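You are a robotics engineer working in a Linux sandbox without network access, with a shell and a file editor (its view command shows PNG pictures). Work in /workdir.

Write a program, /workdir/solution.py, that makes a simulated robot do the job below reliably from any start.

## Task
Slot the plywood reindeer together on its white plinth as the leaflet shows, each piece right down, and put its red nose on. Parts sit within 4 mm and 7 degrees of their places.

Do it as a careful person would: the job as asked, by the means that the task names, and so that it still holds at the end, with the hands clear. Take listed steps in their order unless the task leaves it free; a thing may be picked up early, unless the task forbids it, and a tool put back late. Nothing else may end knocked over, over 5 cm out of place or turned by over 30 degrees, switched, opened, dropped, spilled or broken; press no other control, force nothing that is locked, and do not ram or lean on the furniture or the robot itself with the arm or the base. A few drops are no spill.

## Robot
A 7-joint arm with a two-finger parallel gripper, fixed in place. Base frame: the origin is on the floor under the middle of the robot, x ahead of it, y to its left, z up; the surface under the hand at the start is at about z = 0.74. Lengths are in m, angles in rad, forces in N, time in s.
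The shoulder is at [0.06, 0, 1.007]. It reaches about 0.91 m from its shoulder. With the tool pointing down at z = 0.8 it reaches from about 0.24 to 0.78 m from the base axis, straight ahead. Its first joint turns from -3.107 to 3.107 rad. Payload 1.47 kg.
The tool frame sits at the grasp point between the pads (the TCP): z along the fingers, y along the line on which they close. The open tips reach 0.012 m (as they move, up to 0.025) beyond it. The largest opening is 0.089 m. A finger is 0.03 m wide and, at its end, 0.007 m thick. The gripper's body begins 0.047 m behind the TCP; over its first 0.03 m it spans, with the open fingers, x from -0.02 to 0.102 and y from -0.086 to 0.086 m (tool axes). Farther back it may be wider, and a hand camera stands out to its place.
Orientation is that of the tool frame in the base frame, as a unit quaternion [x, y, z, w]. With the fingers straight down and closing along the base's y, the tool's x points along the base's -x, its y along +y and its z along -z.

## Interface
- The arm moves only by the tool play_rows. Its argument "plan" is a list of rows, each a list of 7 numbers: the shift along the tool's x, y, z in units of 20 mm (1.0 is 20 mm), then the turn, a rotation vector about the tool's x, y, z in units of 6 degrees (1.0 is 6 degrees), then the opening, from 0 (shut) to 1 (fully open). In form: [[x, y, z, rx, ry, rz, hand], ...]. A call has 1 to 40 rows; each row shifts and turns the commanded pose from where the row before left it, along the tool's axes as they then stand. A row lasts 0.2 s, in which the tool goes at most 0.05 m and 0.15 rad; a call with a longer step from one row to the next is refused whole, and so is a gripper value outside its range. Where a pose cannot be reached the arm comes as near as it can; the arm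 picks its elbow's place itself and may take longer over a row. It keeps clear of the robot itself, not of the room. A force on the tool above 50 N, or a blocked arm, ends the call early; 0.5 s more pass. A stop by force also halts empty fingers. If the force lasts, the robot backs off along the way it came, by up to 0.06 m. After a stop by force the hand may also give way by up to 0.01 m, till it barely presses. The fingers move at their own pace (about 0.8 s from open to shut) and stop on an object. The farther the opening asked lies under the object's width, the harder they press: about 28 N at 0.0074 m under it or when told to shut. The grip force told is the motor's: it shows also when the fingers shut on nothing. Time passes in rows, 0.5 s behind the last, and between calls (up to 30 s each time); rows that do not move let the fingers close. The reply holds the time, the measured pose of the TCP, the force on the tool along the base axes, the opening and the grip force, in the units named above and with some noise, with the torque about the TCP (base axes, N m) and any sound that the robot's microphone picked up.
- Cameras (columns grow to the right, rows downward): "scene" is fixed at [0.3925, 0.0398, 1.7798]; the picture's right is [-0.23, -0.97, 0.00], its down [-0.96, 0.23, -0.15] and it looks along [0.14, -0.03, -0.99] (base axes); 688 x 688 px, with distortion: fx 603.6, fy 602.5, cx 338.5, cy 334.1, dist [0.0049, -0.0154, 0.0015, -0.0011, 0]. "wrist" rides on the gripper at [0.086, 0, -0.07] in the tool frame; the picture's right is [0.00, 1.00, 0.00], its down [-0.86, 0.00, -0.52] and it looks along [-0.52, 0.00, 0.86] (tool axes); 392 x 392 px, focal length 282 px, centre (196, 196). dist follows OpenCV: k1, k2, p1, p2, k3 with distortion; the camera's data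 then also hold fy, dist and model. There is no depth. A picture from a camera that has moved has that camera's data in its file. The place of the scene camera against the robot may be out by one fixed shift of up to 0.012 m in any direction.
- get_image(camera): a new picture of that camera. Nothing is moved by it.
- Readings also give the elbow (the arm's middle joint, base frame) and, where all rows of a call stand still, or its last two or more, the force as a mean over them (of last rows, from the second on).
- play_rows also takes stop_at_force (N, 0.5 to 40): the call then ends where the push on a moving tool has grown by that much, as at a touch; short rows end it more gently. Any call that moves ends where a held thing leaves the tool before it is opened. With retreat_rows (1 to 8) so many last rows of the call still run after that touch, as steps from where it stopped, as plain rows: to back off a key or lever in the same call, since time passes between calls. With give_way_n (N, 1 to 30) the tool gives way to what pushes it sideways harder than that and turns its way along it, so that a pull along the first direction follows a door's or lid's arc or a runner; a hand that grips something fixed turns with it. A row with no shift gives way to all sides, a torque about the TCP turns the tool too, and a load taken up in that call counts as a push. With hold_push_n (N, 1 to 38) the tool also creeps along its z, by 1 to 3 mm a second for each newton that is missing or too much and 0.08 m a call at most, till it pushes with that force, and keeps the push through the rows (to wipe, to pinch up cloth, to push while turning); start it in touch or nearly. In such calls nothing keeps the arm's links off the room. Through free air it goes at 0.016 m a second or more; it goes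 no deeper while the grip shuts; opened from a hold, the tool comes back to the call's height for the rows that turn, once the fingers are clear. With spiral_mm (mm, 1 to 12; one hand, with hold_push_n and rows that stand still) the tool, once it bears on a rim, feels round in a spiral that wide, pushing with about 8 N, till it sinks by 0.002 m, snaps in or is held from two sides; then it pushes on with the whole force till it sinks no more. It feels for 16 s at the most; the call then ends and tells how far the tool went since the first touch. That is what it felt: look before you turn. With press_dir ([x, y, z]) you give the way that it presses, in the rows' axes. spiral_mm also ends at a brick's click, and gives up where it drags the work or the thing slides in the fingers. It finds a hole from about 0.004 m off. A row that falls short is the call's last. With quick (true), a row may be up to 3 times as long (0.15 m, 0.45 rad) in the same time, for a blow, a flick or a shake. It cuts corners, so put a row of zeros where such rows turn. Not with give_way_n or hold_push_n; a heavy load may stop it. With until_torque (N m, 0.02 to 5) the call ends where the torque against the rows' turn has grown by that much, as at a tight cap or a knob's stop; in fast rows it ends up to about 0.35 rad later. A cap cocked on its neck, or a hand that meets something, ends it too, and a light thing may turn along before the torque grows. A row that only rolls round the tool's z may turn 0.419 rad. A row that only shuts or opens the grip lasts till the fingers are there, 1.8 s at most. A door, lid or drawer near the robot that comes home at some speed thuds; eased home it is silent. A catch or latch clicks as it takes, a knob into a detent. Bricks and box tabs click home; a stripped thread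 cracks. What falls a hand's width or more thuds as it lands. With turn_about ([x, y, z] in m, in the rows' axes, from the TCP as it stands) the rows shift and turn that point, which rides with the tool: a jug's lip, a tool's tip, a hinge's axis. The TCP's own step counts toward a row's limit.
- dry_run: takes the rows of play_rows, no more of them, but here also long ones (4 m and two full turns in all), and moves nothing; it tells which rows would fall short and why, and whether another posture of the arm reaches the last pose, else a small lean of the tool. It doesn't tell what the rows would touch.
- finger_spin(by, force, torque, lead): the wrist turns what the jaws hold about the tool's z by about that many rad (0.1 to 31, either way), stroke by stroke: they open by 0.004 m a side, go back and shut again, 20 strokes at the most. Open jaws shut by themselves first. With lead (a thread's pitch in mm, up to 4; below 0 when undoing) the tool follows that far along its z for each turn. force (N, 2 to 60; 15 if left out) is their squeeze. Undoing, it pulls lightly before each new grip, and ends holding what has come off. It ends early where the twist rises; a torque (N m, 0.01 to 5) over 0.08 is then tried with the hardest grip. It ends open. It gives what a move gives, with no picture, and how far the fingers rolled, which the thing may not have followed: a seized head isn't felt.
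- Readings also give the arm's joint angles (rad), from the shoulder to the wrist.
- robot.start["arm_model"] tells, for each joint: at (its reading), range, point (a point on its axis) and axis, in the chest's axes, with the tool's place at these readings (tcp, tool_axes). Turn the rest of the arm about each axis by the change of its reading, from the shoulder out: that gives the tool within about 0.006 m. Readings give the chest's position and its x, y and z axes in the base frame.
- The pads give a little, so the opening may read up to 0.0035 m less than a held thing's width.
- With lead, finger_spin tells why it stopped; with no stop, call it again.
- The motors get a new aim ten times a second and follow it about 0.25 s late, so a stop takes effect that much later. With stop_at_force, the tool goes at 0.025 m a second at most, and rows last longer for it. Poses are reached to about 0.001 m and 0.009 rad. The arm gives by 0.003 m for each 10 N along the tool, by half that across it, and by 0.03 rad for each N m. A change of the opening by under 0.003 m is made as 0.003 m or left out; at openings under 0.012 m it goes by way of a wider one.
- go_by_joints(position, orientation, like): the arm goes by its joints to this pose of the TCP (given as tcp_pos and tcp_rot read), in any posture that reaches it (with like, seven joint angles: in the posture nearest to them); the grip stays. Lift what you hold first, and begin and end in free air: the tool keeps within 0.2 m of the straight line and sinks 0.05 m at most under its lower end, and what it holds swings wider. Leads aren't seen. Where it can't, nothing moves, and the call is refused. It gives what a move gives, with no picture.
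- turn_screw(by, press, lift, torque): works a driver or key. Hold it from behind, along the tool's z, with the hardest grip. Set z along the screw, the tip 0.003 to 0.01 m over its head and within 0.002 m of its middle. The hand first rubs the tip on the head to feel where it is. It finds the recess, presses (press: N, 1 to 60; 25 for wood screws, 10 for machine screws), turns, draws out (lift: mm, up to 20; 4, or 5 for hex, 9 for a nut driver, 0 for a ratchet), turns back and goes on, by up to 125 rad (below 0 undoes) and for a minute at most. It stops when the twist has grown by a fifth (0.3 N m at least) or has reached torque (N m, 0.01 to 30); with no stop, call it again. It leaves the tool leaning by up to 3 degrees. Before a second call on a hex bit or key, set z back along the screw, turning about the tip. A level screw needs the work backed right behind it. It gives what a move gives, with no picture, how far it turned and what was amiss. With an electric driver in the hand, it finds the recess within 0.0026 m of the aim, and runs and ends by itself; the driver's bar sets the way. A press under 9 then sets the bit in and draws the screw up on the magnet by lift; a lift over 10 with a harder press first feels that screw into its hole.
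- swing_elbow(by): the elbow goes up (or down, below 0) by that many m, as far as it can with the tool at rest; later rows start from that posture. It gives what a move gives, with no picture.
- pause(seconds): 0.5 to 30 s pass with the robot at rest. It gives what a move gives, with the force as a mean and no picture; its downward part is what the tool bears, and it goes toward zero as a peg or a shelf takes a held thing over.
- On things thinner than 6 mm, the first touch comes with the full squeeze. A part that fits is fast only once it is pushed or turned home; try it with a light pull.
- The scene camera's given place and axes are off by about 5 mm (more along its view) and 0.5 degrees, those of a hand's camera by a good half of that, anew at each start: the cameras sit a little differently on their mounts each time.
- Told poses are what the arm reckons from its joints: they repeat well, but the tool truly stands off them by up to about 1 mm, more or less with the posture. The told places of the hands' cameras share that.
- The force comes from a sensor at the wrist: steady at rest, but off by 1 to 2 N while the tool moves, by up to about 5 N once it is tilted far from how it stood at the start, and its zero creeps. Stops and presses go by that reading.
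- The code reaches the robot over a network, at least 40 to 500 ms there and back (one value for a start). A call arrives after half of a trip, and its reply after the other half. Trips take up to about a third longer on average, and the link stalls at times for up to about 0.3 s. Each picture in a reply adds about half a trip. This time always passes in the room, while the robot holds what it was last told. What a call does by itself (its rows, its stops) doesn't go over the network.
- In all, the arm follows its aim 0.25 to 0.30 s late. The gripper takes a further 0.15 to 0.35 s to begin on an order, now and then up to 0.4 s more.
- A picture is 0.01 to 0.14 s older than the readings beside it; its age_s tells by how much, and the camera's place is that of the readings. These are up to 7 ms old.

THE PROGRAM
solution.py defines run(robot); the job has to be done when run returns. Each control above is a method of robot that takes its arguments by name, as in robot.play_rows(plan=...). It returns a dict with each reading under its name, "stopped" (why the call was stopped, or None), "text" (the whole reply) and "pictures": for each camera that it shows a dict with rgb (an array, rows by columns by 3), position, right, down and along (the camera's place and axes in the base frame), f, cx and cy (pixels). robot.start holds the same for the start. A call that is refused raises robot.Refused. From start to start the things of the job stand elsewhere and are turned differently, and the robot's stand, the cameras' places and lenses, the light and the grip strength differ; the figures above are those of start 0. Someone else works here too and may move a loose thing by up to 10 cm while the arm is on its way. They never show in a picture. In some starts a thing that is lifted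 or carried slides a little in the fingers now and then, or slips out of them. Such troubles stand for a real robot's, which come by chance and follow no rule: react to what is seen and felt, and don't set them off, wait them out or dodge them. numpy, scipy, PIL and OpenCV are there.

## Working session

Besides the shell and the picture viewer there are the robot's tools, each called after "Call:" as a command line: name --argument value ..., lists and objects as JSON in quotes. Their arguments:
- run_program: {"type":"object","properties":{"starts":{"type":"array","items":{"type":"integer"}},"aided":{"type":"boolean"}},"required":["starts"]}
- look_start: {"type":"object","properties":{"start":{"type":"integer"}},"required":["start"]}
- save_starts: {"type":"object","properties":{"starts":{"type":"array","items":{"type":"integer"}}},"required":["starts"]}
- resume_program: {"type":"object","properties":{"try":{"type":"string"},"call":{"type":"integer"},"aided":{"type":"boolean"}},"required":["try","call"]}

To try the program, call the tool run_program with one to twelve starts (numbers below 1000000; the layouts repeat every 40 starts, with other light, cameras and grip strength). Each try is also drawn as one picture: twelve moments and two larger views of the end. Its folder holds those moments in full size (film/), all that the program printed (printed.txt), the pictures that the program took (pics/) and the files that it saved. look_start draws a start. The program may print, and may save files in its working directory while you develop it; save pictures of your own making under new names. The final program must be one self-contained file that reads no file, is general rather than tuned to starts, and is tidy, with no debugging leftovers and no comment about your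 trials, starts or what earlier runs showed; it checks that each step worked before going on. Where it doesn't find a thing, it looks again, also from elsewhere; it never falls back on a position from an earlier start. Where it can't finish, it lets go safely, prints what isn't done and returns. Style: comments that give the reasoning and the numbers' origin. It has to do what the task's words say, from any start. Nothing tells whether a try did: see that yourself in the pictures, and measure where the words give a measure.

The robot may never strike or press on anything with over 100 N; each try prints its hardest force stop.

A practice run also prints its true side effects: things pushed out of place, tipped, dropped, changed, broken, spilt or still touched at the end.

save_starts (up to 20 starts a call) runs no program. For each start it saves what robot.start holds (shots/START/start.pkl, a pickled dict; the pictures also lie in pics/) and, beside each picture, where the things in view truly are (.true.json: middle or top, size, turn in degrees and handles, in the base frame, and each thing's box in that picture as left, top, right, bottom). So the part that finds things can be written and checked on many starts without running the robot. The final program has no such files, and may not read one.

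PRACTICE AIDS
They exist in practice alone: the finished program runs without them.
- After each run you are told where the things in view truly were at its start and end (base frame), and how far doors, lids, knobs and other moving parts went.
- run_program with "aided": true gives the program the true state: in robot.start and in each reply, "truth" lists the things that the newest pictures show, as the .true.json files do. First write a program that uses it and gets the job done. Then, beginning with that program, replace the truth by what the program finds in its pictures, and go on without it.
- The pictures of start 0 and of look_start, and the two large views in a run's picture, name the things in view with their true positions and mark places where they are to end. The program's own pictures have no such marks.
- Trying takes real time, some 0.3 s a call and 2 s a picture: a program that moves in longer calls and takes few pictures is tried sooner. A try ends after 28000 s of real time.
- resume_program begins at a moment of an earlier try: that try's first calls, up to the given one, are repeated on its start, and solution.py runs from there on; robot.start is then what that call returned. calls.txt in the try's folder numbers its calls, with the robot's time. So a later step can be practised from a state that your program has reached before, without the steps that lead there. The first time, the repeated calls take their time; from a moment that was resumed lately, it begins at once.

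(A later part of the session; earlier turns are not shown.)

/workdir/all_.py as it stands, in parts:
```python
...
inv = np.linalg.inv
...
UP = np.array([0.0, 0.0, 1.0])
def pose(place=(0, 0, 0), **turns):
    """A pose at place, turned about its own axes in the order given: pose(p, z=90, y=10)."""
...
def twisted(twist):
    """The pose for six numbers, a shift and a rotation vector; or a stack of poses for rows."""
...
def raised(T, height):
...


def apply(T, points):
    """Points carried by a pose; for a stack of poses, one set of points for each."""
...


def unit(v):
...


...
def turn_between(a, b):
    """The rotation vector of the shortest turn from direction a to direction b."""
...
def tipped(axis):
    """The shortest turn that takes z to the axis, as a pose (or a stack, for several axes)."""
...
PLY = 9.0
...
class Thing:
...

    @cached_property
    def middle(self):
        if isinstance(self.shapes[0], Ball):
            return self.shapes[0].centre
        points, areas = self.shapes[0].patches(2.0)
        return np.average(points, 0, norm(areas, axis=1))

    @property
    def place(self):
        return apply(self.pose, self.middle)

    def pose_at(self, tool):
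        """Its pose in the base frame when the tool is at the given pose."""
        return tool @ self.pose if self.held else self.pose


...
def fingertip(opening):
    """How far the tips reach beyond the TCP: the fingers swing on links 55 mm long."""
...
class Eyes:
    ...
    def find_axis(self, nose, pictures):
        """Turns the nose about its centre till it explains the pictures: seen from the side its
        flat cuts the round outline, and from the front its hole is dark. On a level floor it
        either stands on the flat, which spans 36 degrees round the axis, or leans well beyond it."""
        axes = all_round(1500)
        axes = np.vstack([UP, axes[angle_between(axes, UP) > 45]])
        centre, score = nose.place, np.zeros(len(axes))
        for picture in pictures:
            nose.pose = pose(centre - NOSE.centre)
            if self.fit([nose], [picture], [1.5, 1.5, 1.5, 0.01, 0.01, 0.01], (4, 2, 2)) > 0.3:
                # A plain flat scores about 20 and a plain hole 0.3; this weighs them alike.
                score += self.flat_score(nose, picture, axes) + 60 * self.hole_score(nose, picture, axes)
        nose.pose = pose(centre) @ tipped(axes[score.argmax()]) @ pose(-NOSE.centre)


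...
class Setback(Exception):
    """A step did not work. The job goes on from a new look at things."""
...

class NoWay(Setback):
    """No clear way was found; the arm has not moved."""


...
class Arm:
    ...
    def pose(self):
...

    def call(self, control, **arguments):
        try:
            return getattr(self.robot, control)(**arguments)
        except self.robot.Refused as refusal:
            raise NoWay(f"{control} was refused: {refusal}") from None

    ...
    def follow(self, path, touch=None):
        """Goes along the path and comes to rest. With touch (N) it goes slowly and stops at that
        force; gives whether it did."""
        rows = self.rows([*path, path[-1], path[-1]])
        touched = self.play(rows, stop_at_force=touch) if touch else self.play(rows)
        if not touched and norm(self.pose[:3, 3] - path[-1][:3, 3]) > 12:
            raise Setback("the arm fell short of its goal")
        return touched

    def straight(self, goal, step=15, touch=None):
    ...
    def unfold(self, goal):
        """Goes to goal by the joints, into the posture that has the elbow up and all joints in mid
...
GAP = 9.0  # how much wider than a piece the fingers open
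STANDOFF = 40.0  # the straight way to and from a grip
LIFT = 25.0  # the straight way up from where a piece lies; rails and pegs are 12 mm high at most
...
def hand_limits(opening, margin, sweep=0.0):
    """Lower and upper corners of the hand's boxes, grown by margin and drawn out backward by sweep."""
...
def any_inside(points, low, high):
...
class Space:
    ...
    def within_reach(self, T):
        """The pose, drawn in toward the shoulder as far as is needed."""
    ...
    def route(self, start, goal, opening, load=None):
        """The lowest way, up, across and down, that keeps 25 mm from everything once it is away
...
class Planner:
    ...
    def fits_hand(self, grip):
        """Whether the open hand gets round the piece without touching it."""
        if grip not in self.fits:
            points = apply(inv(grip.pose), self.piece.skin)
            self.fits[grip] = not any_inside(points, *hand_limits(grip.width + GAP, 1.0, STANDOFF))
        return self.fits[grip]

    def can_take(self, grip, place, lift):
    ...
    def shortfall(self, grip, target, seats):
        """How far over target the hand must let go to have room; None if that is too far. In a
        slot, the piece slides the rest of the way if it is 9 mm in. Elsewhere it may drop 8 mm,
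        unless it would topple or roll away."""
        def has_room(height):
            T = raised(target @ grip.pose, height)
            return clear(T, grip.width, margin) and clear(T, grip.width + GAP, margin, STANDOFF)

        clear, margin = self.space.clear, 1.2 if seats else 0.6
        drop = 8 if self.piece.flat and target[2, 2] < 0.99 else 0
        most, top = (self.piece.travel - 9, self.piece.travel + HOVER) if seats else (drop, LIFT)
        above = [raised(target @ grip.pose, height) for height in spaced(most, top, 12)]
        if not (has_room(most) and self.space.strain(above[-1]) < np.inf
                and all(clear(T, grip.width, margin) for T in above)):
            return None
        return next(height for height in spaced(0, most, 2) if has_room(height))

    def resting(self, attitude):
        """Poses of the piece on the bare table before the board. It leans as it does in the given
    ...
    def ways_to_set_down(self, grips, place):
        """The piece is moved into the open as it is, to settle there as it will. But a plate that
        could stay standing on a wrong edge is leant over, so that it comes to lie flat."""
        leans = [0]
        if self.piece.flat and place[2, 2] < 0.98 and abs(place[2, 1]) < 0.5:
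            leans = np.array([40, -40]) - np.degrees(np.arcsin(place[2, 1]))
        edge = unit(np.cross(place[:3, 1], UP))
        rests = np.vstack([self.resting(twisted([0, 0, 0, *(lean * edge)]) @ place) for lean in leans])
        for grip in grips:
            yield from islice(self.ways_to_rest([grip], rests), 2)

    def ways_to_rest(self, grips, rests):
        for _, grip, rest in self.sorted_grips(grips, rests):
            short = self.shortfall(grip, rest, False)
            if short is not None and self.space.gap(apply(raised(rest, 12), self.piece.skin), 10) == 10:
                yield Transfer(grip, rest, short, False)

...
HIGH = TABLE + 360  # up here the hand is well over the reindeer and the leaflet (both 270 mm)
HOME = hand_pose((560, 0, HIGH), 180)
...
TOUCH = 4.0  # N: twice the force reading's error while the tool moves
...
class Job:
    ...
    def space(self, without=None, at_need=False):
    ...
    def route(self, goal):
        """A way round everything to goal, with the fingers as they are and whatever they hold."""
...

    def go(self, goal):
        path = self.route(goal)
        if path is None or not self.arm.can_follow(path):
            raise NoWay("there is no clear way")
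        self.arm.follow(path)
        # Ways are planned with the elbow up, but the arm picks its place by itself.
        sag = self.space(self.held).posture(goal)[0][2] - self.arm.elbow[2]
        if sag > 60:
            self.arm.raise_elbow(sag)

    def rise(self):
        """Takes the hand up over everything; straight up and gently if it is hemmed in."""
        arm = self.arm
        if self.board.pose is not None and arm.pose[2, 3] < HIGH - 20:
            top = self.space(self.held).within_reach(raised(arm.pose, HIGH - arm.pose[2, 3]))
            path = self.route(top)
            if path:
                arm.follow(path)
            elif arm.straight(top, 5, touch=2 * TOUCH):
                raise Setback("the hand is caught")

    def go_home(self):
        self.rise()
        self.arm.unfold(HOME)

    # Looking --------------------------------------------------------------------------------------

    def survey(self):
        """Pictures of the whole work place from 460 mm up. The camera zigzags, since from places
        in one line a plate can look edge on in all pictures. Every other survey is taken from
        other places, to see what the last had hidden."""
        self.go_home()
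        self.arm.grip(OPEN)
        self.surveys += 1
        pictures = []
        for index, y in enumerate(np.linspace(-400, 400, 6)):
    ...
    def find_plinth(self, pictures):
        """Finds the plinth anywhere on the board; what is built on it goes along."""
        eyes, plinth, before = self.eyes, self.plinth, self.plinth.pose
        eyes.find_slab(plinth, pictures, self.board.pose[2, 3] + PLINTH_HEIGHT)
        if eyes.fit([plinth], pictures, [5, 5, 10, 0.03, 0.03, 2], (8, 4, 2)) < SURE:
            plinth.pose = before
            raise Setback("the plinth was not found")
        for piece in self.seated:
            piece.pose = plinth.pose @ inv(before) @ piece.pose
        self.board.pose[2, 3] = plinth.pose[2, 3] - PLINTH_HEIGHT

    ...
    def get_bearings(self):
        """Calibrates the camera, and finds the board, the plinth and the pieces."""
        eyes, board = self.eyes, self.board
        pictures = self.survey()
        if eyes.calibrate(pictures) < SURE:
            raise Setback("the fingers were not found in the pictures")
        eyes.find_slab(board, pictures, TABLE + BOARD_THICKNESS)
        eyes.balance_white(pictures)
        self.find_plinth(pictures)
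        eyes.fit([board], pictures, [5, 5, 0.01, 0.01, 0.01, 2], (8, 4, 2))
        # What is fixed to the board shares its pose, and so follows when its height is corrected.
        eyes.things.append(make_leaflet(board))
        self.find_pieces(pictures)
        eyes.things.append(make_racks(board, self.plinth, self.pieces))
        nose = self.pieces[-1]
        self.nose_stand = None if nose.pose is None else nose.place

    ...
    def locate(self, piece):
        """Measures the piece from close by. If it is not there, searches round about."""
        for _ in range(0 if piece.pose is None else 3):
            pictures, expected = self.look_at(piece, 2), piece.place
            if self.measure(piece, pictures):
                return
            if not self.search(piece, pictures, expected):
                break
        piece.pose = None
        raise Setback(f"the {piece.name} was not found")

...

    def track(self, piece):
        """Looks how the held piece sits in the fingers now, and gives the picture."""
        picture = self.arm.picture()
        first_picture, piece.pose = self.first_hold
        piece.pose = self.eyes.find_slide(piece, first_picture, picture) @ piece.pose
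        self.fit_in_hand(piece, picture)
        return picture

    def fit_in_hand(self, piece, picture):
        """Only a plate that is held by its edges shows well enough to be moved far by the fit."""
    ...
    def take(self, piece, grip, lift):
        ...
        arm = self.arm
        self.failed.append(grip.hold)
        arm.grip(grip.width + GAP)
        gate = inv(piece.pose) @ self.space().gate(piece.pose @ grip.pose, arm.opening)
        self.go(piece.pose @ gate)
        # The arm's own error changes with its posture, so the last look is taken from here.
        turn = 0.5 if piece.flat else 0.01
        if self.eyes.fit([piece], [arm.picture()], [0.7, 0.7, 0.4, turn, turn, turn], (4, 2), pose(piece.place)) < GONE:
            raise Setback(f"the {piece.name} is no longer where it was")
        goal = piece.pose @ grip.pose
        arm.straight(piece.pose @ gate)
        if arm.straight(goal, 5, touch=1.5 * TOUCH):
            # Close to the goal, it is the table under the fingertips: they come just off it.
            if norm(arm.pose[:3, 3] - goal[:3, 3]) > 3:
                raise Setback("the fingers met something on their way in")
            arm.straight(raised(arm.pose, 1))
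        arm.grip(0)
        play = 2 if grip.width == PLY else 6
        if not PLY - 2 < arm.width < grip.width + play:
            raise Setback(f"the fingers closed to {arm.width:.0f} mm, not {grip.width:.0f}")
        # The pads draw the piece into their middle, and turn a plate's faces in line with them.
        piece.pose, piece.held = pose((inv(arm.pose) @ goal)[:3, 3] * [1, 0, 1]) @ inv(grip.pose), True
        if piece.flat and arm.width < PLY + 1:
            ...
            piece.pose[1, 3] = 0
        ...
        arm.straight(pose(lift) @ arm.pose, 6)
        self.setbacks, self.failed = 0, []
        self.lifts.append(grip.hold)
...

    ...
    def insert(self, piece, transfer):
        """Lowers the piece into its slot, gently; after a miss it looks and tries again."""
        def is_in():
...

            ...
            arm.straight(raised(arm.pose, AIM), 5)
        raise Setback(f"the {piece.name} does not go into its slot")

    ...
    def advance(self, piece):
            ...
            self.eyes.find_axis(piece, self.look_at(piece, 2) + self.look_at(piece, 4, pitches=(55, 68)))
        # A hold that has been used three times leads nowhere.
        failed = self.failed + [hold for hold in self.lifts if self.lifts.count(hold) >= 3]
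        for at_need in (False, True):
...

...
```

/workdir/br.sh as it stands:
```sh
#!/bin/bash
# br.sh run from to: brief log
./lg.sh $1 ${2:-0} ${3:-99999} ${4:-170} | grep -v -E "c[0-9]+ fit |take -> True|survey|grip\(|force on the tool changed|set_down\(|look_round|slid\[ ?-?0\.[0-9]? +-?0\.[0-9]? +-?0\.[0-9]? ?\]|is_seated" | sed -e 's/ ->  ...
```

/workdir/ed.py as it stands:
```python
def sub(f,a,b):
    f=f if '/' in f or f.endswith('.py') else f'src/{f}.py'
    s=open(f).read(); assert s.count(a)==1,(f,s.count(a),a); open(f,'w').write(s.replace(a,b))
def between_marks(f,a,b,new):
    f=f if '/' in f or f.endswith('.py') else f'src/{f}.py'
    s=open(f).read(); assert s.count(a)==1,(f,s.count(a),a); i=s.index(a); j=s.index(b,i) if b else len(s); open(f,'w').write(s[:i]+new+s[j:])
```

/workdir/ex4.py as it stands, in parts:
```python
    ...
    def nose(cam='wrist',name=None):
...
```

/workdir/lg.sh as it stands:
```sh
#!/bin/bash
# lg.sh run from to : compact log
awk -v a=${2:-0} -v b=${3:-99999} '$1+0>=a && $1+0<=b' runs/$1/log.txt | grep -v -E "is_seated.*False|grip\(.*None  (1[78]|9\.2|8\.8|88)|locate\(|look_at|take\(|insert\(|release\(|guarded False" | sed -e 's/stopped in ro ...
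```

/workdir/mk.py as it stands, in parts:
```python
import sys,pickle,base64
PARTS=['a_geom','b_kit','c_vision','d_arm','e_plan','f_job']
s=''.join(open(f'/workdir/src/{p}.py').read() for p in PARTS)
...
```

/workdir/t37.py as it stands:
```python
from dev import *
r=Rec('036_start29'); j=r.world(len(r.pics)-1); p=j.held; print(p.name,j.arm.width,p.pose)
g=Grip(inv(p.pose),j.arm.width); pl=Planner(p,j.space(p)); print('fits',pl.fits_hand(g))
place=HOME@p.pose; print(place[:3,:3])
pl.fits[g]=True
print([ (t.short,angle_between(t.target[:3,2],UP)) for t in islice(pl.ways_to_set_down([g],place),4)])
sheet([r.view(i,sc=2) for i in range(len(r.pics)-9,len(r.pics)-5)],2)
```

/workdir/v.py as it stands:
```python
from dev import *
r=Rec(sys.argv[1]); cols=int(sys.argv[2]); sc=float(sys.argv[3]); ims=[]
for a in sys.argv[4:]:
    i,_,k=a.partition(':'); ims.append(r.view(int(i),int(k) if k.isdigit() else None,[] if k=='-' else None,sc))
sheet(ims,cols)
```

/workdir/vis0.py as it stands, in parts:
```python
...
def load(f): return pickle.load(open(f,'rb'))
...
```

View /workdir/m.png

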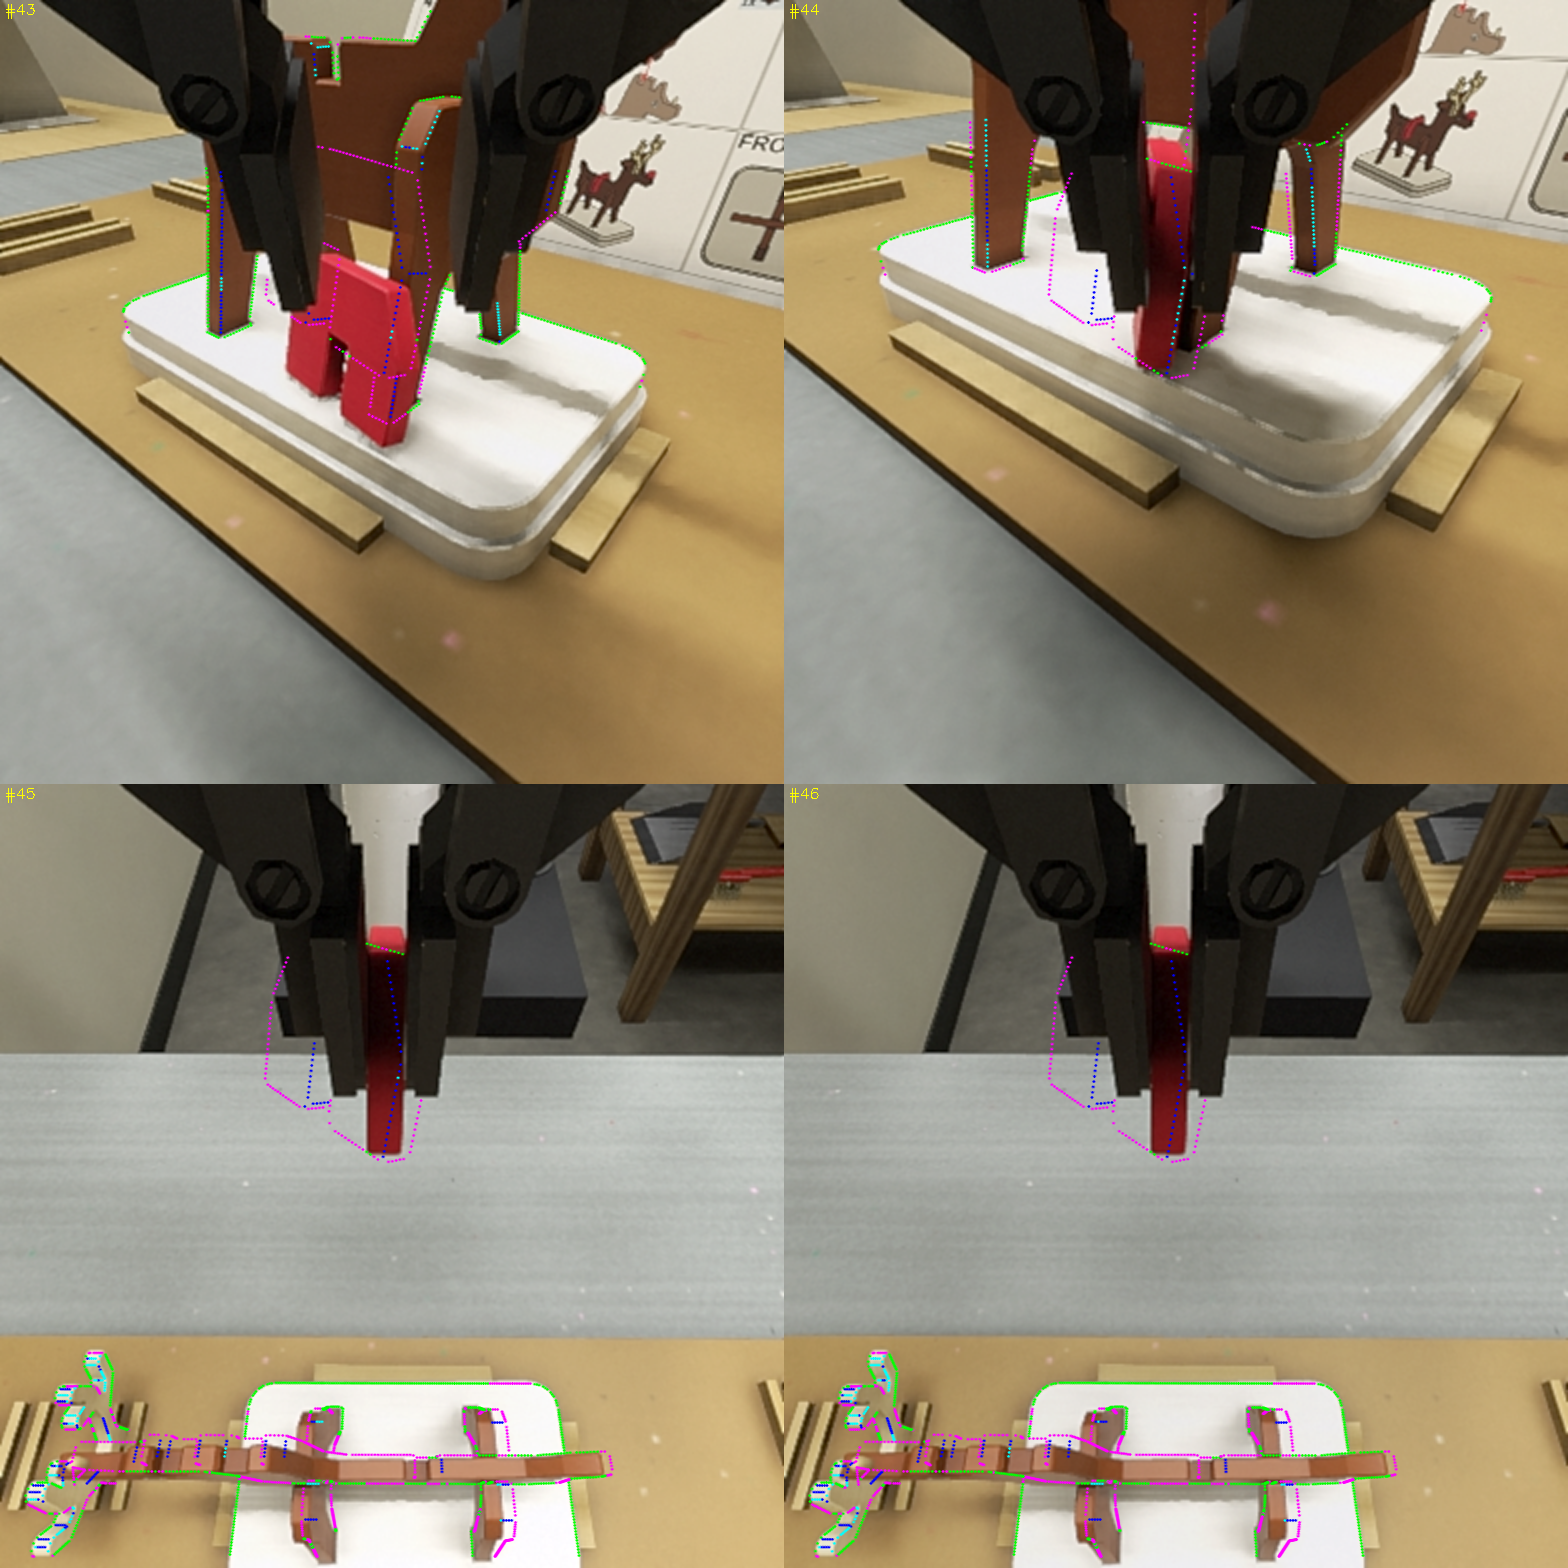

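```bash
cd /workdir && cat > e15.py <<'EOF'
from ed import *
sub('d_arm','''    def call(self, control, **arguments):''','''    @property
    def tangled(self):
        """Whether the wrist has flipped over, or a rolling joint is within 1 rad of its ends."""
        angles = self.reply["joint angles"]
        return angles[5] < 0 or max(map(abs, angles[:5:2])) > 2.05

    def call(self, control, **arguments):''')
sub('e_plan','''        if grip not in self.fits:
            points = apply(inv(grip.pose), self.piece.skin)
            self.fits[grip] = not any_inside(points, *hand_limits(grip.width + GAP, 1.0, STANDOFF))
        return self.fits[grip]
''','''        if grip not in self.fits:
            points = apply(inv(grip.pose), self.piece.skin)
            self.fits[grip] = not any_inside(points, *hand_limits(grip.width + GAP, 1.0, STANDOFF))
        return self.fits[grip] or self.piece.held
''')
sub('e_plan','''        unless it would topple or roll away."""''','''        unless it would topple or roll away; or farther, if it is in the hand already."""''')
sub('e_plan','''        drop = 8 if self.piece.flat and target[2, 2] < 0.99 else 0
''','''        drop = LIFT if self.piece.held else 8 if self.piece.flat and target[2, 2] < 0.99 else 0
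''')
between_marks('e_plan','''        leans = [0]
        if self.piece.flat and place''','''    def ways_to_rest(''','''        choices = [self.resting(place)]
        if self.piece.flat and place[2, 2] < 0.98 and abs(place[2, 1]) < 0.5:
            leans = np.array([40, -40]) - np.degrees(np.arcsin(place[2, 1]))
            turns = twisted(np.outer(leans, np.r_[0, 0, 0, unit(np.cross(place[:3, 1], UP))]))
            choices.insert(0, np.vstack([self.resting(turn @ place) for turn in turns]))
        for rests, grip in product(choices, grips):
            yield from islice(self.ways_to_rest([grip], rests), 2)

''')
sub('f_job','''    def go(self, goal):
        path = self.route(goal)
''','''    def go(self, goal):
        self.untangle()
        path = self.route(goal)
''')
between_marks('f_job','''    def rise(self):''','''    # Looking ---''','''    def rise(self):
        """Takes the hand up over everything; straight up and gently if it is hemmed in, and by the
        joints if one of them is at its end."""
        arm = self.arm
        if self.board.pose is None or arm.pose[2, 3] > HIGH - 20:
            return
        top = self.space(self.held).within_reach(raised(arm.pose, HIGH - arm.pose[2, 3]))
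        path = self.route(top)
        try:
            if path:
                arm.follow(path)
            elif arm.straight(top, 5, touch=2 * TOUCH):
                raise Setback("the hand is caught")
        except FellShort:
            arm.unfold(top)

    def go_home(self):
        self.rise()
        self.arm.unfold(HOME)

    def untangle(self):
        if self.arm.tangled and not self.held:
            self.go_home()

''')
sub('d_arm','''class NoWay(Setback):''','''class FellShort(Setback):
    """The arm could not follow a path to its end."""


class NoWay(Setback):''')
sub('d_arm','''raise Setback("the arm fell short of its goal")''','''raise FellShort("the arm fell short of its goal")''')
sub('f_job','''        # A hold that has been used three times leads nowhere.
''','''        self.untangle()
        # A hold that has been used three times leads nowhere.
''')
between_marks('f_job','''        # The pads draw the piece into their middle, and turn''','''        self.setbacks, self.failed = 0, []''','''        # The pads draw the piece into their middle.
        piece.pose, piece.held = pose((inv(arm.pose) @ goal)[:3, 3] * [1, 0, 1]) @ inv(grip.pose), True
        self.note_hold(piece)
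        width = arm.width
        arm.straight(pose(lift) @ arm.pose, 6)
        if arm.width < width - 1:  # it was wedged, and has turned as it came free
            self.note_hold(piece)
''')
sub('f_job','''    def track(self, piece):''','''    def note_hold(self, piece):
        """Looks how a piece that was just gripped sits in the fingers. If they have closed on a
        plate's thickness, they have turned its faces in line with the pads."""
        if piece.flat and self.arm.width < PLY + 1:
            pads, normal = pose((0, 0, fingertip(PLY) - 5)), piece.pose[:3, 1]
            turn = turn_between(normal, np.array([0, np.copysign(1, normal[1]), 0]))
            piece.pose = pads @ twisted([0, 0, 0, *turn]) @ inv(pads) @ piece.pose
            piece.pose[1, 3] = 0
        picture = self.arm.picture()
        self.fit_in_hand(piece, picture)
        self.first_hold = picture, piece.pose

    def track(self, piece):''')
EOF
python3 e15.py && sed -i 's/pose=e\[.tool.\]; width=e\[.width.\]/pose=e["tool"]; width=e["width"]; tangled=False/' dev.py && python3 t37.py && ./lg.sh 036_start29 305 324 && timeout 500 python3 t33.py
```

```text
saddle 9.2 [[ 0.7  -0.47 -0.54 -3.49]
 [-0.63 -0.75 -0.17 15.92]
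 [-0.32  0.46 -0.83 54.79]
 [ 0.    0.    0.    1.  ]]
fits True
[[ 0.7  -0.47 -0.54]
 [ 0.63  0.75  0.17]
 [ 0.32 -0.46  0.83]]
[(np.float64(0.0), np.float64(44.513577987912306)), (np.float64(0.0), np.float64(44.513577987912306)), (np.float64(0.0), np.float64(34.38102637108854)), (np.float64(0.0), np.float64(34.38102637108854))]
 305.0 c172 fit plinth+++ [#41 #42] 0.93 moved[ 0.7 -1. -0.7 0.1 -0.1 -0.1]
 305.0 c172 fit body [#41 #42] 0.94 moved[-0.1 0.1 -0.1 0.4 -0. 0.1]
 305.0 c172 fit saddle [#41 #42] 0.94 moved[ 0.5 -1.2 -0.6 0.6 0.1 0.1]
 305.0 c172 locate -> None saddle: [590.1 -22.4 798.1] yaw-100.8 tilt12.8 err[-0.9 -0.4 0.1] T:yaw169.0 tilt13
 305.0 c173 choose(saddle) -> <REST grip(w20 c52 tip[21.8 -3.2 24.9] z[-3. 5. -8.]) to [469.8 36.5 786.8] spin1 lean22> (4.5s) 
 311.8 c174 grip(28.94) -> None 29.2
 313.8 c177 fit saddle [#43] 0.92 moved[ 0.2 0.2 0.1 -0. 0. -0.3]
 320.5 c180 grip(0) -> None 10.9
 320.5 c181 fit saddle [#44] 0.14 moved[ 0. 0.3 0. -0.1 0. 0. ]
 323.4 c182 take -> False 
 323.4 c182 put_aside(saddle)
030_start6 113 true 56 best tilted 49 margin over upright 13.3 (flat 13.6 hole -0.3)
030_start6 163 true 56 best tilted 53 margin over upright 22.0 (flat 27.6 hole -5.6)
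030_start6 204 true 0 best tilted 95 margin over upright -13.4 (flat 0.2 hole -13.6)
030_start6 216 true 56 best tilted 46 margin over upright 5.7 (flat 6.1 hole -0.4)
030_start6 259 true 56 best tilted 54 margin over upright 30.9 (flat 36.1 hole -5.2)
030_start6 345 true 56 best tilted 58 margin over upright 21.9 (flat 27.2 hole -5.4)
030_start6 385 true 0 best tilted 49 margin over upright -8.1 (flat -7.0 hole -1.1)
030_start6 426 true 56 best tilted 50 margin over upright 16.2 (flat 18.9 hole -2.7)
030_start6 452 true 56 best tilted 46 margin over upright 19.2 (flat 21.3 hole -2.2)
030_start6 495 true 0 best tilted 60 margin over upright -8.2 (flat -2.9 hole -5.3)
030_start6 550 true 0 best tilted 60 margin over upright -10.9 (flat 2.1 hole -13.0)
030_start6 591 true 56 best tilted 46 margin over upright 7.2 (flat 8.7 hole -1.5)
030_start6 615 true 56 best tilted 45 margin over upright 3.0 (flat 6.0 hole -3.0)
034_start28 67 true 0 best tilted 99 margin over upright 8.8 (flat 11.0 hole -2.2)
034_start28 79 true 56 best tilted 47 margin over upright -2.2 (flat -1.1 hole -1.1)
034_start28 105 true 56 best tilted 48 margin over upright 3.0 (flat 6.0 hole -3.0)
034_start28 117 true 0 best tilted 52 margin over upright -1.9 (flat 2.8 hole -4.7)
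034_start33 84 true 56 best tilted 51 margin over upright 1.2 (flat 1.2 hole 0.0)
034_start33 113 true 56 best tilted 55 margin over upright 8.9 (flat 10.9 hole -2.0)
034_start33 125 true 0 best tilted 60 margin over upright -7.9 (flat -2.4 hole -5.5)
036_start16 124 true 0 best tilted 48 margin over upright -3.8 (flat -1.4 hole -2.4)
036_start34 138 true 56 best tilted 56 margin over upright 23.2 (flat 25.8 hole -2.6)
036_start34 150 true 0 best tilted 48 margin over upright 0.5 (flat 0.5 hole 0.0)
036_start34 162 true 0 best tilted 48 margin over upright 1.0 (flat 1.0 hole 0.0)
036_start34 174 true 0 best tilted 48 margin over upright 1.2 (flat 1.2 hole 0.0)
036_start34 188 true 0 best tilted 47 margin over upright 5.6 (flat 5.6 hole 0.0)
59
```

```bash
cd /workdir && python3 - <<'EOF'
import pickle,numpy as np
axes,out=pickle.load(open('axis2.pkl','rb')); tl=np.degrees(np.arccos(np.clip(axes[:,2],-1,1)))
print(sorted(o[2] for o in out))
for run,i,true,F,H in out:
    if true>60: continue
    s=(F+60*H).sum(0)
    print(run,i,true,len(F),[ (round(float(s[tl>th].max()-s[0]),1), int(tl[tl>th][s[tl>th].argmax()])) for th in (45,50,53,55)])
EOF
./br.sh 034_start28 | grep -n -E "nose" | cut -c1-200 | tail -22
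```

```text
[0, 0, 0, 0, 0, 0, 0, 0, 0, 0, 0, 0, 56, 56, 56, 56, 56, 56, 56, 56, 56, 56, 56, 56, 56, 56, 88, 88, 88, 88, 88, 88, 88, 88, 88, 88, 88, 88, 88, 88, 88, 124, 124, 126, 128, 128, 128, 130, 146, 146, 146, 146, 146, 146, 146, 146, 146, 146, 146]
030_start6 113 56 6 [(13.3, 48), (13.3, 54), (13.3, 54), (8.2, 63)]
030_start6 163 56 6 [(22.0, 52), (22.0, 52), (20.8, 56), (20.8, 56)]
030_start6 204 0 6 [(-13.4, 94), (-13.4, 94), (-13.4, 94), (-13.4, 94)]
030_start6 216 56 6 [(5.7, 45), (2.6, 51), (-2.4, 53), (-5.7, 56)]
030_start6 259 56 6 [(30.9, 54), (30.9, 54), (30.9, 54), (29.1, 57)]
030_start6 345 56 6 [(21.9, 57), (21.9, 57), (21.9, 57), (21.9, 57)]
030_start6 385 0 6 [(-8.1, 48), (-8.4, 52), (-9.0, 73), (-9.0, 73)]
030_start6 426 56 6 [(16.2, 50), (16.2, 50), (11.0, 53), (3.6, 55)]
030_start6 452 56 6 [(19.2, 46), (16.9, 51), (13.9, 54), (7.6, 57)]
030_start6 495 0 6 [(-8.2, 59), (-8.2, 59), (-8.2, 59), (-8.2, 59)]
030_start6 550 0 6 [(-10.9, 59), (-10.9, 59), (-10.9, 59), (-10.9, 59)]
030_start6 591 56 6 [(7.2, 46), (2.0, 51), (0.2, 54), (-3.2, 57)]
030_start6 615 56 6 [(3.0, 45), (-5.1, 50), (-6.4, 61), (-6.4, 61)]
034_start28 67 0 6 [(8.8, 98), (8.8, 98), (8.8, 98), (8.8, 98)]
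034_start28 79 56 6 [(-2.2, 46), (-2.7, 52), (-3.9, 55), (-3.9, 55)]
034_start28 105 56 6 [(3.0, 48), (1.7, 50), (0.9, 53), (-1.5, 56)]
034_start28 117 0 6 [(-1.9, 52), (-1.9, 52), (-4.1, 54), (-4.4, 57)]
034_start33 84 56 6 [(1.2, 50), (1.2, 50), (-0.5, 56), (-0.5, 56)]
034_start33 113 56 6 [(8.9, 55), (8.9, 55), (8.9, 55), (8.9, 55)]
034_start33 125 0 6 [(-7.9, 59), (-7.9, 59), (-7.9, 59), (-7.9, 59)]
036_start16 124 0 6 [(-3.8, 47), (-5.5, 51), (-7.1, 55), (-7.1, 55)]
036_start34 138 56 6 [(23.2, 55), (23.2, 55), (23.2, 55), (23.2, 55)]
036_start34 150 0 6 [(0.5, 48), (-0.7, 53), (-0.7, 53), (-2.5, 56)]
036_start34 162 0 6 [(1.0, 48), (0.4, 53), (0.4, 53), (-1.6, 56)]
036_start34 174 0 6 [(1.2, 48), (0.0, 53), (0.0, 53), (-1.9, 56)]
036_start34 188 0 6 [(5.6, 46), (5.1, 50), (3.4, 54), (2.6, 57)]
7: 29.6 c23 search(nose, [#0 #1 #2 #3 #4 #5]) -> 1.00 nose: [ 685.2 -214.8 766.7] yaw46.0 tilt0.0 err[-1.8 0.2 0.7] T tilt0
25: 384.5 c222 locate nose: [ 687.1 -214.9 767.8] yaw46.0 tilt0.0 err[0.1 0.1 1.8] T tilt0
28: 438.8 c260 search(nose, [#59 #60 #61 #62 #63 #64]) -> 1.00 nose: [ 614.5 -148.2 758.7] yaw104.8 tilt0.0 err[-1.5 -0.2 0.7] T tilt0
29: 451.4 c266 locate nose: [ 616.5 -148.1 759.8] yaw104.8 tilt0.0 err[ 0.5 -0.1 1.8] T tilt0
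30: 476.5 c284 find_axis(nose, [#67 #68 #69 #70 #71 #72]) nose: [ 615.8 -148.7 758.6] yaw-48.4 tilt98.7 err[-0.2 -0.7 0.6] T tilt0
32: 521.2 c309 locate nose: [ 399.9 -288.4 751.8] yaw-88.4 tilt40.0 err[-1.1 1.6 1.8] T tilt56
33: 548.0 c327 find_axis(nose, [#79 #80 #81 #82 #83 #84]) nose: [ 400.3 -288.9 752.1] yaw0.0 tilt0.0 err[-0.7 1.1 2.1] T tilt56
40: 604.9 c365 insert RAISED Setback('the nose does not go into its slot')
41: 604.9 c365 put_aside(nose)
42: 666.9 c407 locate nose: [400.5 310.5 752. ] yaw75.0 tilt0.3 err[-1.5 -0.5 2. ] T tilt56
43: 696.3 c426 find_axis(nose, [#105 #106 #107 #108 #109 #110]) nose: [401.1 311.1 751.7] yaw-11.5 tilt48.1 err[-0.9 0.1 1.7] T tilt56
44: 737.0 c451 locate nose: [399.4 311.1 751. ] yaw-73.4 tilt5.1 err[0.4 0.1 2. ] T tilt0
45: 767.0 c470 find_axis(nose, [#117 #118 #119 #120 #121 #122]) nose: [399.3 311.2 751. ] yaw0.0 tilt0.0 err[0.3 0.2 2. ] T tilt0
46: 811.8 c497 locate nose: [ 582.8 -111.9 935.4] yaw-135.0 tilt0.0 err[-0.2 1.1 1.4] T tilt0
```

```bash
cd /workdir && cat > e16.py <<'EOF'
from ed import *
sub('c_vision','''        nose.pose = pose(centre) @ tipped(axes[score.argmax()])''','''        # A small lean is hard to tell from none. In doubt the nose counts as upright; by a margin
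        # that varies, so that a wrong guess is not made over and over.
        score[0] += self.dice.uniform(0, 5)
        nose.pose = pose(centre) @ tipped(axes[score.argmax()])''')
sub('f_job','f"the {piece.name} was not found"','f"cannot find the {piece.name}"')
sub('f_job','"the plinth was not found"','"cannot find the plinth"')
sub('f_job','"the fingers were not found in the pictures"','"cannot find the fingers in the pictures"')
sub('f_job','f"the {piece.name} is no longer where it was"','f"lost sight of the {piece.name}"')
sub('f_job','f"the {piece.name} does not go into its slot"','f"cannot get the {piece.name} to go in"')
EOF
python3 e16.py && timeout 500 python3 fake.py | cut -c1-200 | head -14 && python3 mk.py "all=0.3,saddle=0.6,ears=0.6,antlers=0.6,nose=0.5" harness.py && ./lg.sh 036_start27 0 330 | grep -B28 -A3 "does not go" | cut -c1-200
```

```text
front legs SEAT w9.0 c0 tip[-0.  0. 45.] | tcp[567. 175. 819.] spin-17 lean0^ to180 (184, 44, 0) -> tcp[ 582. -135.  833.] spin13 lean0^ to180 (180, 46, 0) short 0.0 tilt0 0.1 (18, 884) 0.1
hind legs SEAT w9.0 c0 tip[-0.  0. 45.] | tcp[567. 235. 819.] spin-23 lean0^ to180 (162, 46, 0) -> tcp[582. -45. 833.] spin4 lean0^ to180 (195, 45, 0) short 0.0 tilt0 0.1 (17, 884) 0.1
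body SEAT w9.0 c0 tip[ 2.  0. 21.] | tcp[697. 182. 795.] spin75 lean0^ to-90 (61, 57, 0) -> tcp[582. -92. 867.] spin99 lean0^ to-90 (182, 50, 0) short 0.0 tilt0 0.1 (20, 950) 0.1
saddle SEAT w9.0 c0 tip[-21.   0.  14.] | tcp[ 541. -345.  788.] spin33 lean10^ to0 (165, 33, 10) -> tcp[556. -82. 880.] spin8 lean10^ to0 (249, 36, 2) short 0.0 tilt0 0.1 (23, 1016) 0.1
ears SEAT w9.0 c0 tip[-23.   0.  12.] | tcp[ 544. -410.  785.] spin37 lean0^ to180 (90, 51, 0) -> tcp[ 559. -150.  961.] spin15 lean0^ to180 (160, 64, 0) short 0.0 tilt0 0.1 (22, 1023) 0.0
antlers SEAT w9.0 c0 tip[-22.   0.  32.] | tcp[ 545. -280.  806.] spin27 lean0^ to180 (162, 45, 0) -> tcp[ 560. -175.  978.] spin17 lean0^ to180 (145, 67, 0) short 0.0 tilt0 0.1 (18, 1043) 0.1
nose SEAT w21.0 c0 tip[-0.  0.  2.] | tcp[ 687. -315.  783.] spin-5 lean0^ to150 (22, 65, 0) -> tcp[ 582. -212.  951.] spin-70 lean0^ to90 (125, 65, 0) short 0.0 tilt0 0.2 (21, 1002) 0.0
front legs SEAT w9.0 c0 tip[-0.  0. 45.] | tcp[567. 275. 819.] spin-26 lean0^ to180 (144, 48, 0) -> tcp[582. -35. 833.] spin3 lean0^ to180 (195, 45, 0) short 0.0 tilt0 0.1 (18, 884) 0.1
hind legs SEAT w9.0 c0 tip[-0.  0. 45.] | tcp[567. 335. 819.] spin-31 lean0^ to180 (114, 52, 0) -> tcp[582.  55. 833.] spin-5 lean0^ to180 (194, 45, 0) short 0.0 tilt0 0.1 (17, 884) 0.1
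body SEAT w9.0 c0 tip[ 2.  0. 21.] | tcp[697. 282. 795.] spin68 lean0^ to-90 (27, 65, 0) -> tcp[582.   8. 867.] spin89 lean0^ to-90 (190, 50, 0) short 0.0 tilt0 0.1 (20, 950) 0.1
saddle SEAT w9.0 c6 tip[21.  0. 14.] | tcp[ 593. -245.  788.] spin22 lean10v to180 (97, 61, 4) -> tcp[608.  18. 880.] spin-2 lean10v to180 (117, 69, 0) short 0.0 tilt0 0.1 (23, 1016) 0.1
ears SEAT w9.0 c0 tip[-23.   0.  12.] | tcp[ 544. -310.  785.] spin30 lean0^ to180 (149, 44, 0) -> tcp[559. -50. 961.] spin5 lean0^ to180 (178, 63, 0) short 0.0 tilt0 0.1 (22, 1023) 0.0
antlers SEAT w9.0 c0 tip[-22.   0.  32.] | tcp[ 545. -180.  806.] spin18 lean0^ to180 (205, 41, 0) -> tcp[560. -75. 978.] spin8 lean0^ to180 (167, 66, 0) short 0.0 tilt0 0.1 (18, 1043) 0.1
nose SEAT w21.0 c0 tip[-0.  0.  2.] | tcp[ 687. -215.  783.] spin2 lean0^ to165 (61, 56, 0) -> tcp[ 582. -112.  951.] spin-79 lean0^ to90 (152, 63, 0) short 0.0 tilt0 0.2 (23, 1002) 0.0
 130.4 c55 guarded True off [-0.7 0.7 7.5] [-0.3 -0.3 0.7]
 130.4 c56 !stopped row 3: the force on the tool changed by as much as was asked [-0.2 0. 0.8]
 131.7 c56 guarded True off [-0.4 0.7 46.9] [-0.2 0. 0.8]
 149.2 c57 feel_for_hole() -> None [632.2 -35.6 879.6]
 151.1 c59 fit front legs [#14] 0.74 moved[ 0. -0.1 -0. 0.5 0. 0. ]
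 151.1 c59 track(front legs) -> #14 slid[ 0. -0.1 22. ] [0.5 0. 0. ] front legs*: [630.1 -33.4 844.2] yaw179.8 tilt0.0 err[-10.9 0.6 13.2] T:yaw-90.0 tilt1
 151.1 c59 fit plinth [#14] 0.94 moved[-0. 0.2 0.1 0. 0. 0.1]
 151.1 c60 !stopped row 4: the force on the tool changed by as much as was asked [ 0. -0.4 0.7]
 153.3 c60 guarded True off [ 0.2 -1. 7.5] [ 0. -0.4 0.7]
 153.3 c61 !stopped row 3: the force on the tool changed by as much as was asked [ 0. -0.2 0.8]
 154.6 c61 guarded True off [ 0.4 -1. 46.4] [ 0. -0.2 0.8]
 172.2 c62 feel_for_hole() -> None [633.4 -34.3 879.3]
 174.0 c64 fit front legs [#15] 0.74 moved[ 0. -0.2 -0. 0. 0. 0. ]
 174.0 c64 track(front legs) -> #15 slid[-0.1 -0.2 22.5] [0. 0. 0.] front legs*: [631.2 -34.1 843.3] yaw179.7 tilt0.5 err[-10.8 -0.1 12.3] T:yaw-90.0 tilt0
 174.0 c64 fit plinth [#15] 0.95 moved[ 0.4 -0.1 0.1 0. -0. -0. ]
 174.0 c65 !stopped row 4: the force on the tool changed by as much as was asked [-0.1 -0.5 0.6]
 176.0 c65 guarded True off [-1.9 0.3 6.1] [-0.1 -0.5 0.6]
 176.0 c66 !stopped row 3: the force on the tool changed by as much as was asked [-0.3 -0.3 0.9]
 177.3 c66 guarded True off [-1.4 0.3 45.5] [-0.3 -0.3 0.9]
 194.8 c67 feel_for_hole() -> None [633.2 -34. 878.6]
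 196.6 c69 fit front legs [#16] 0.74 moved[ 0. -0.2 -0. 0.4 0. 0. ]
 196.6 c69 track(front legs) -> #16 slid[-0.1 -0.2 21.5] [0.4 0. 0. ] front legs*: [631.2 -33.3 843.9] yaw-180.0 tilt0.3 err[-10.8 0.7 11.9] T:yaw-90.0 tilt0
 196.6 c69 fit plinth [#16] 0.95 moved[-0.2 -0.1 -0. 0. -0. 0. ]
 196.6 c70 !stopped row 4: the force on the tool changed by as much as was asked [ 0. -0.5 0.5]
 198.7 c70 guarded True off [0.2 0.7 6.8] [ 0. -0.5 0.5]
 198.7 c71 !stopped row 3: the force on the tool changed by as much as was asked [-0.3 0. 0.4]
 200.0 c71 guarded True off [ 0.6 0.9 45.2] [-0.3 0. 0.4]
 217.4 c72 feel_for_hole() -> None [632. -34. 878.1]
 219.3 c73 insert RAISED Setback('the front legs does not go into its slot')
 219.3 c73 put_aside(front legs)
 224.9 c77 fit front legs [#17] 0.69 moved[ 0. -0.2 -0. 0.2 0. 0. ]
 224.9 c77 track(front legs) -> #17 slid[ 0. -0.2 24. ] [0.2 0. 0. ] front legs*: [ 559.6 -0.5 1057.4] yaw-179.9 tilt0.2 err[-9.4 0.5 12.4] T:yaw-90.0 tilt2
```

```bash
cd /workdir && ./lg.sh 036_start27 50 112 220; python3 v.py 036_start27 3 1.5 9 10 11 12 13 14
```

```text
 59.6 c29 fit front legs [#6 #7] 0.94 moved[ 0.1 -0.5 -1.4 0. -0. -0. ]
 59.6 c29 fit hind legs [#6 #7] 0.96 moved[ 0.1 -0.2 -1. 0.2 0.2 -0.2]
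 59.6 c29 locate -> None front legs: [617.1 275.1 800.2] yaw180.0 tilt0.1 err[0.1 0.1 0.2] T:yaw-90.0 tilt0
 59.6 c30 choose(front legs) -> <SEAT grip(w9 c0 tip[ 0. 0. 45.] z[ 0. 0. -10.]) to [631.5 -34.1 832.3] spin3 lean0> 
 65.5 c34 fit front legs [#8] 0.81 moved[-0.3 0.1 0.1 -0.1 0.3 -0.1]
 73.3 c37 grip(0) -> None 8.9
 73.3 c38 fit front legs [#9] 0.84 moved[ 0. 0.1 0. -0.2 0. -0. ]
 76.0 c39 take -> True 
 76.0 c40 fit front legs [#10] 0.94 moved[ 0. -0. -0. -0.1 -0. 0. ]
 76.0 c40 track(front legs) -> #10 slid[ 0. -0. -0.] [-0.1 -0. 0. ] front legs*: [616.9 274.5 825. ] yaw-179.8 tilt0.4 err[-0.1 0.5 -0. ] T:yaw-90.0 tilt0
 81.8 c43 !stopped row 2: the force on the tool changed by as much as was asked [ 0.3 -0.2 0.8]
 83.1 c43 guarded True off [ 0.5 0. 28.7] [ 0.3 -0.2 0.8]
 83.1 c44 fit front legs [#11] 0.70 moved[ 0. -0.2 0. 0.1 0. 0.1]
 83.1 c44 track(front legs) -> #11 slid[-0.1 -0.2 24. ] [0.1 0. 0.1] front legs*: [630.4 -34.3 840. ] yaw179.7 tilt0.4 err[-10.6 0.7 13. ] T:yaw-90.0 tilt1
 83.1 c44 fit plinth [#11] 0.95 moved[ 0.9 -0.4 0.5 0. 0. -0. ]
 83.1 c45 !stopped row 3: the force on the tool changed by as much as was asked [-0.2 0.1 1.3]
 84.9 c45 guarded True off [-1.1 -0.2 9. ] [-0.2 0.1 1.3]
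 84.9 c46 !stopped row 3: the force on the tool changed by as much as was asked [-0.2 0.2 1.4]
 86.3 c46 guarded True off [-0.5 -0.2 49.9] [-0.2 0.2 1.4]
 103.7 c47 feel_for_hole() -> None [631.7 -34.1 880.8]
 105.5 c49 fit front legs [#12] 0.75 moved[ 0. -0.2 -0. 0.4 0. 0. ]
 105.5 c49 track(front legs) -> #12 slid[-0.1 -0.2 23.5] [0.4 0. 0. ] front legs*: [630.6 -32.8 844. ] yaw179.7 tilt1.0 err[-11.4 0.2 12. ] T:yaw-90.0 tilt0
 105.5 c49 fit plinth [#12] 0.94 moved[ 0.3 -0. 0.3 0. 0. 0.1]
 105.5 c50 !stopped row 4: the force on the tool changed by as much as was asked [0.1 0.1 0.5]
 107.7 c50 guarded True off [-0.8 0.2 7.3] [0.1 0.1 0.5]
 107.7 c51 !stopped row 3: the force on the tool changed by as much as was asked [-0.1 0. 1.1]
 109.1 c51 guarded True off [-0.3 0.1 47.7] [-0.1 0. 1.1]
```

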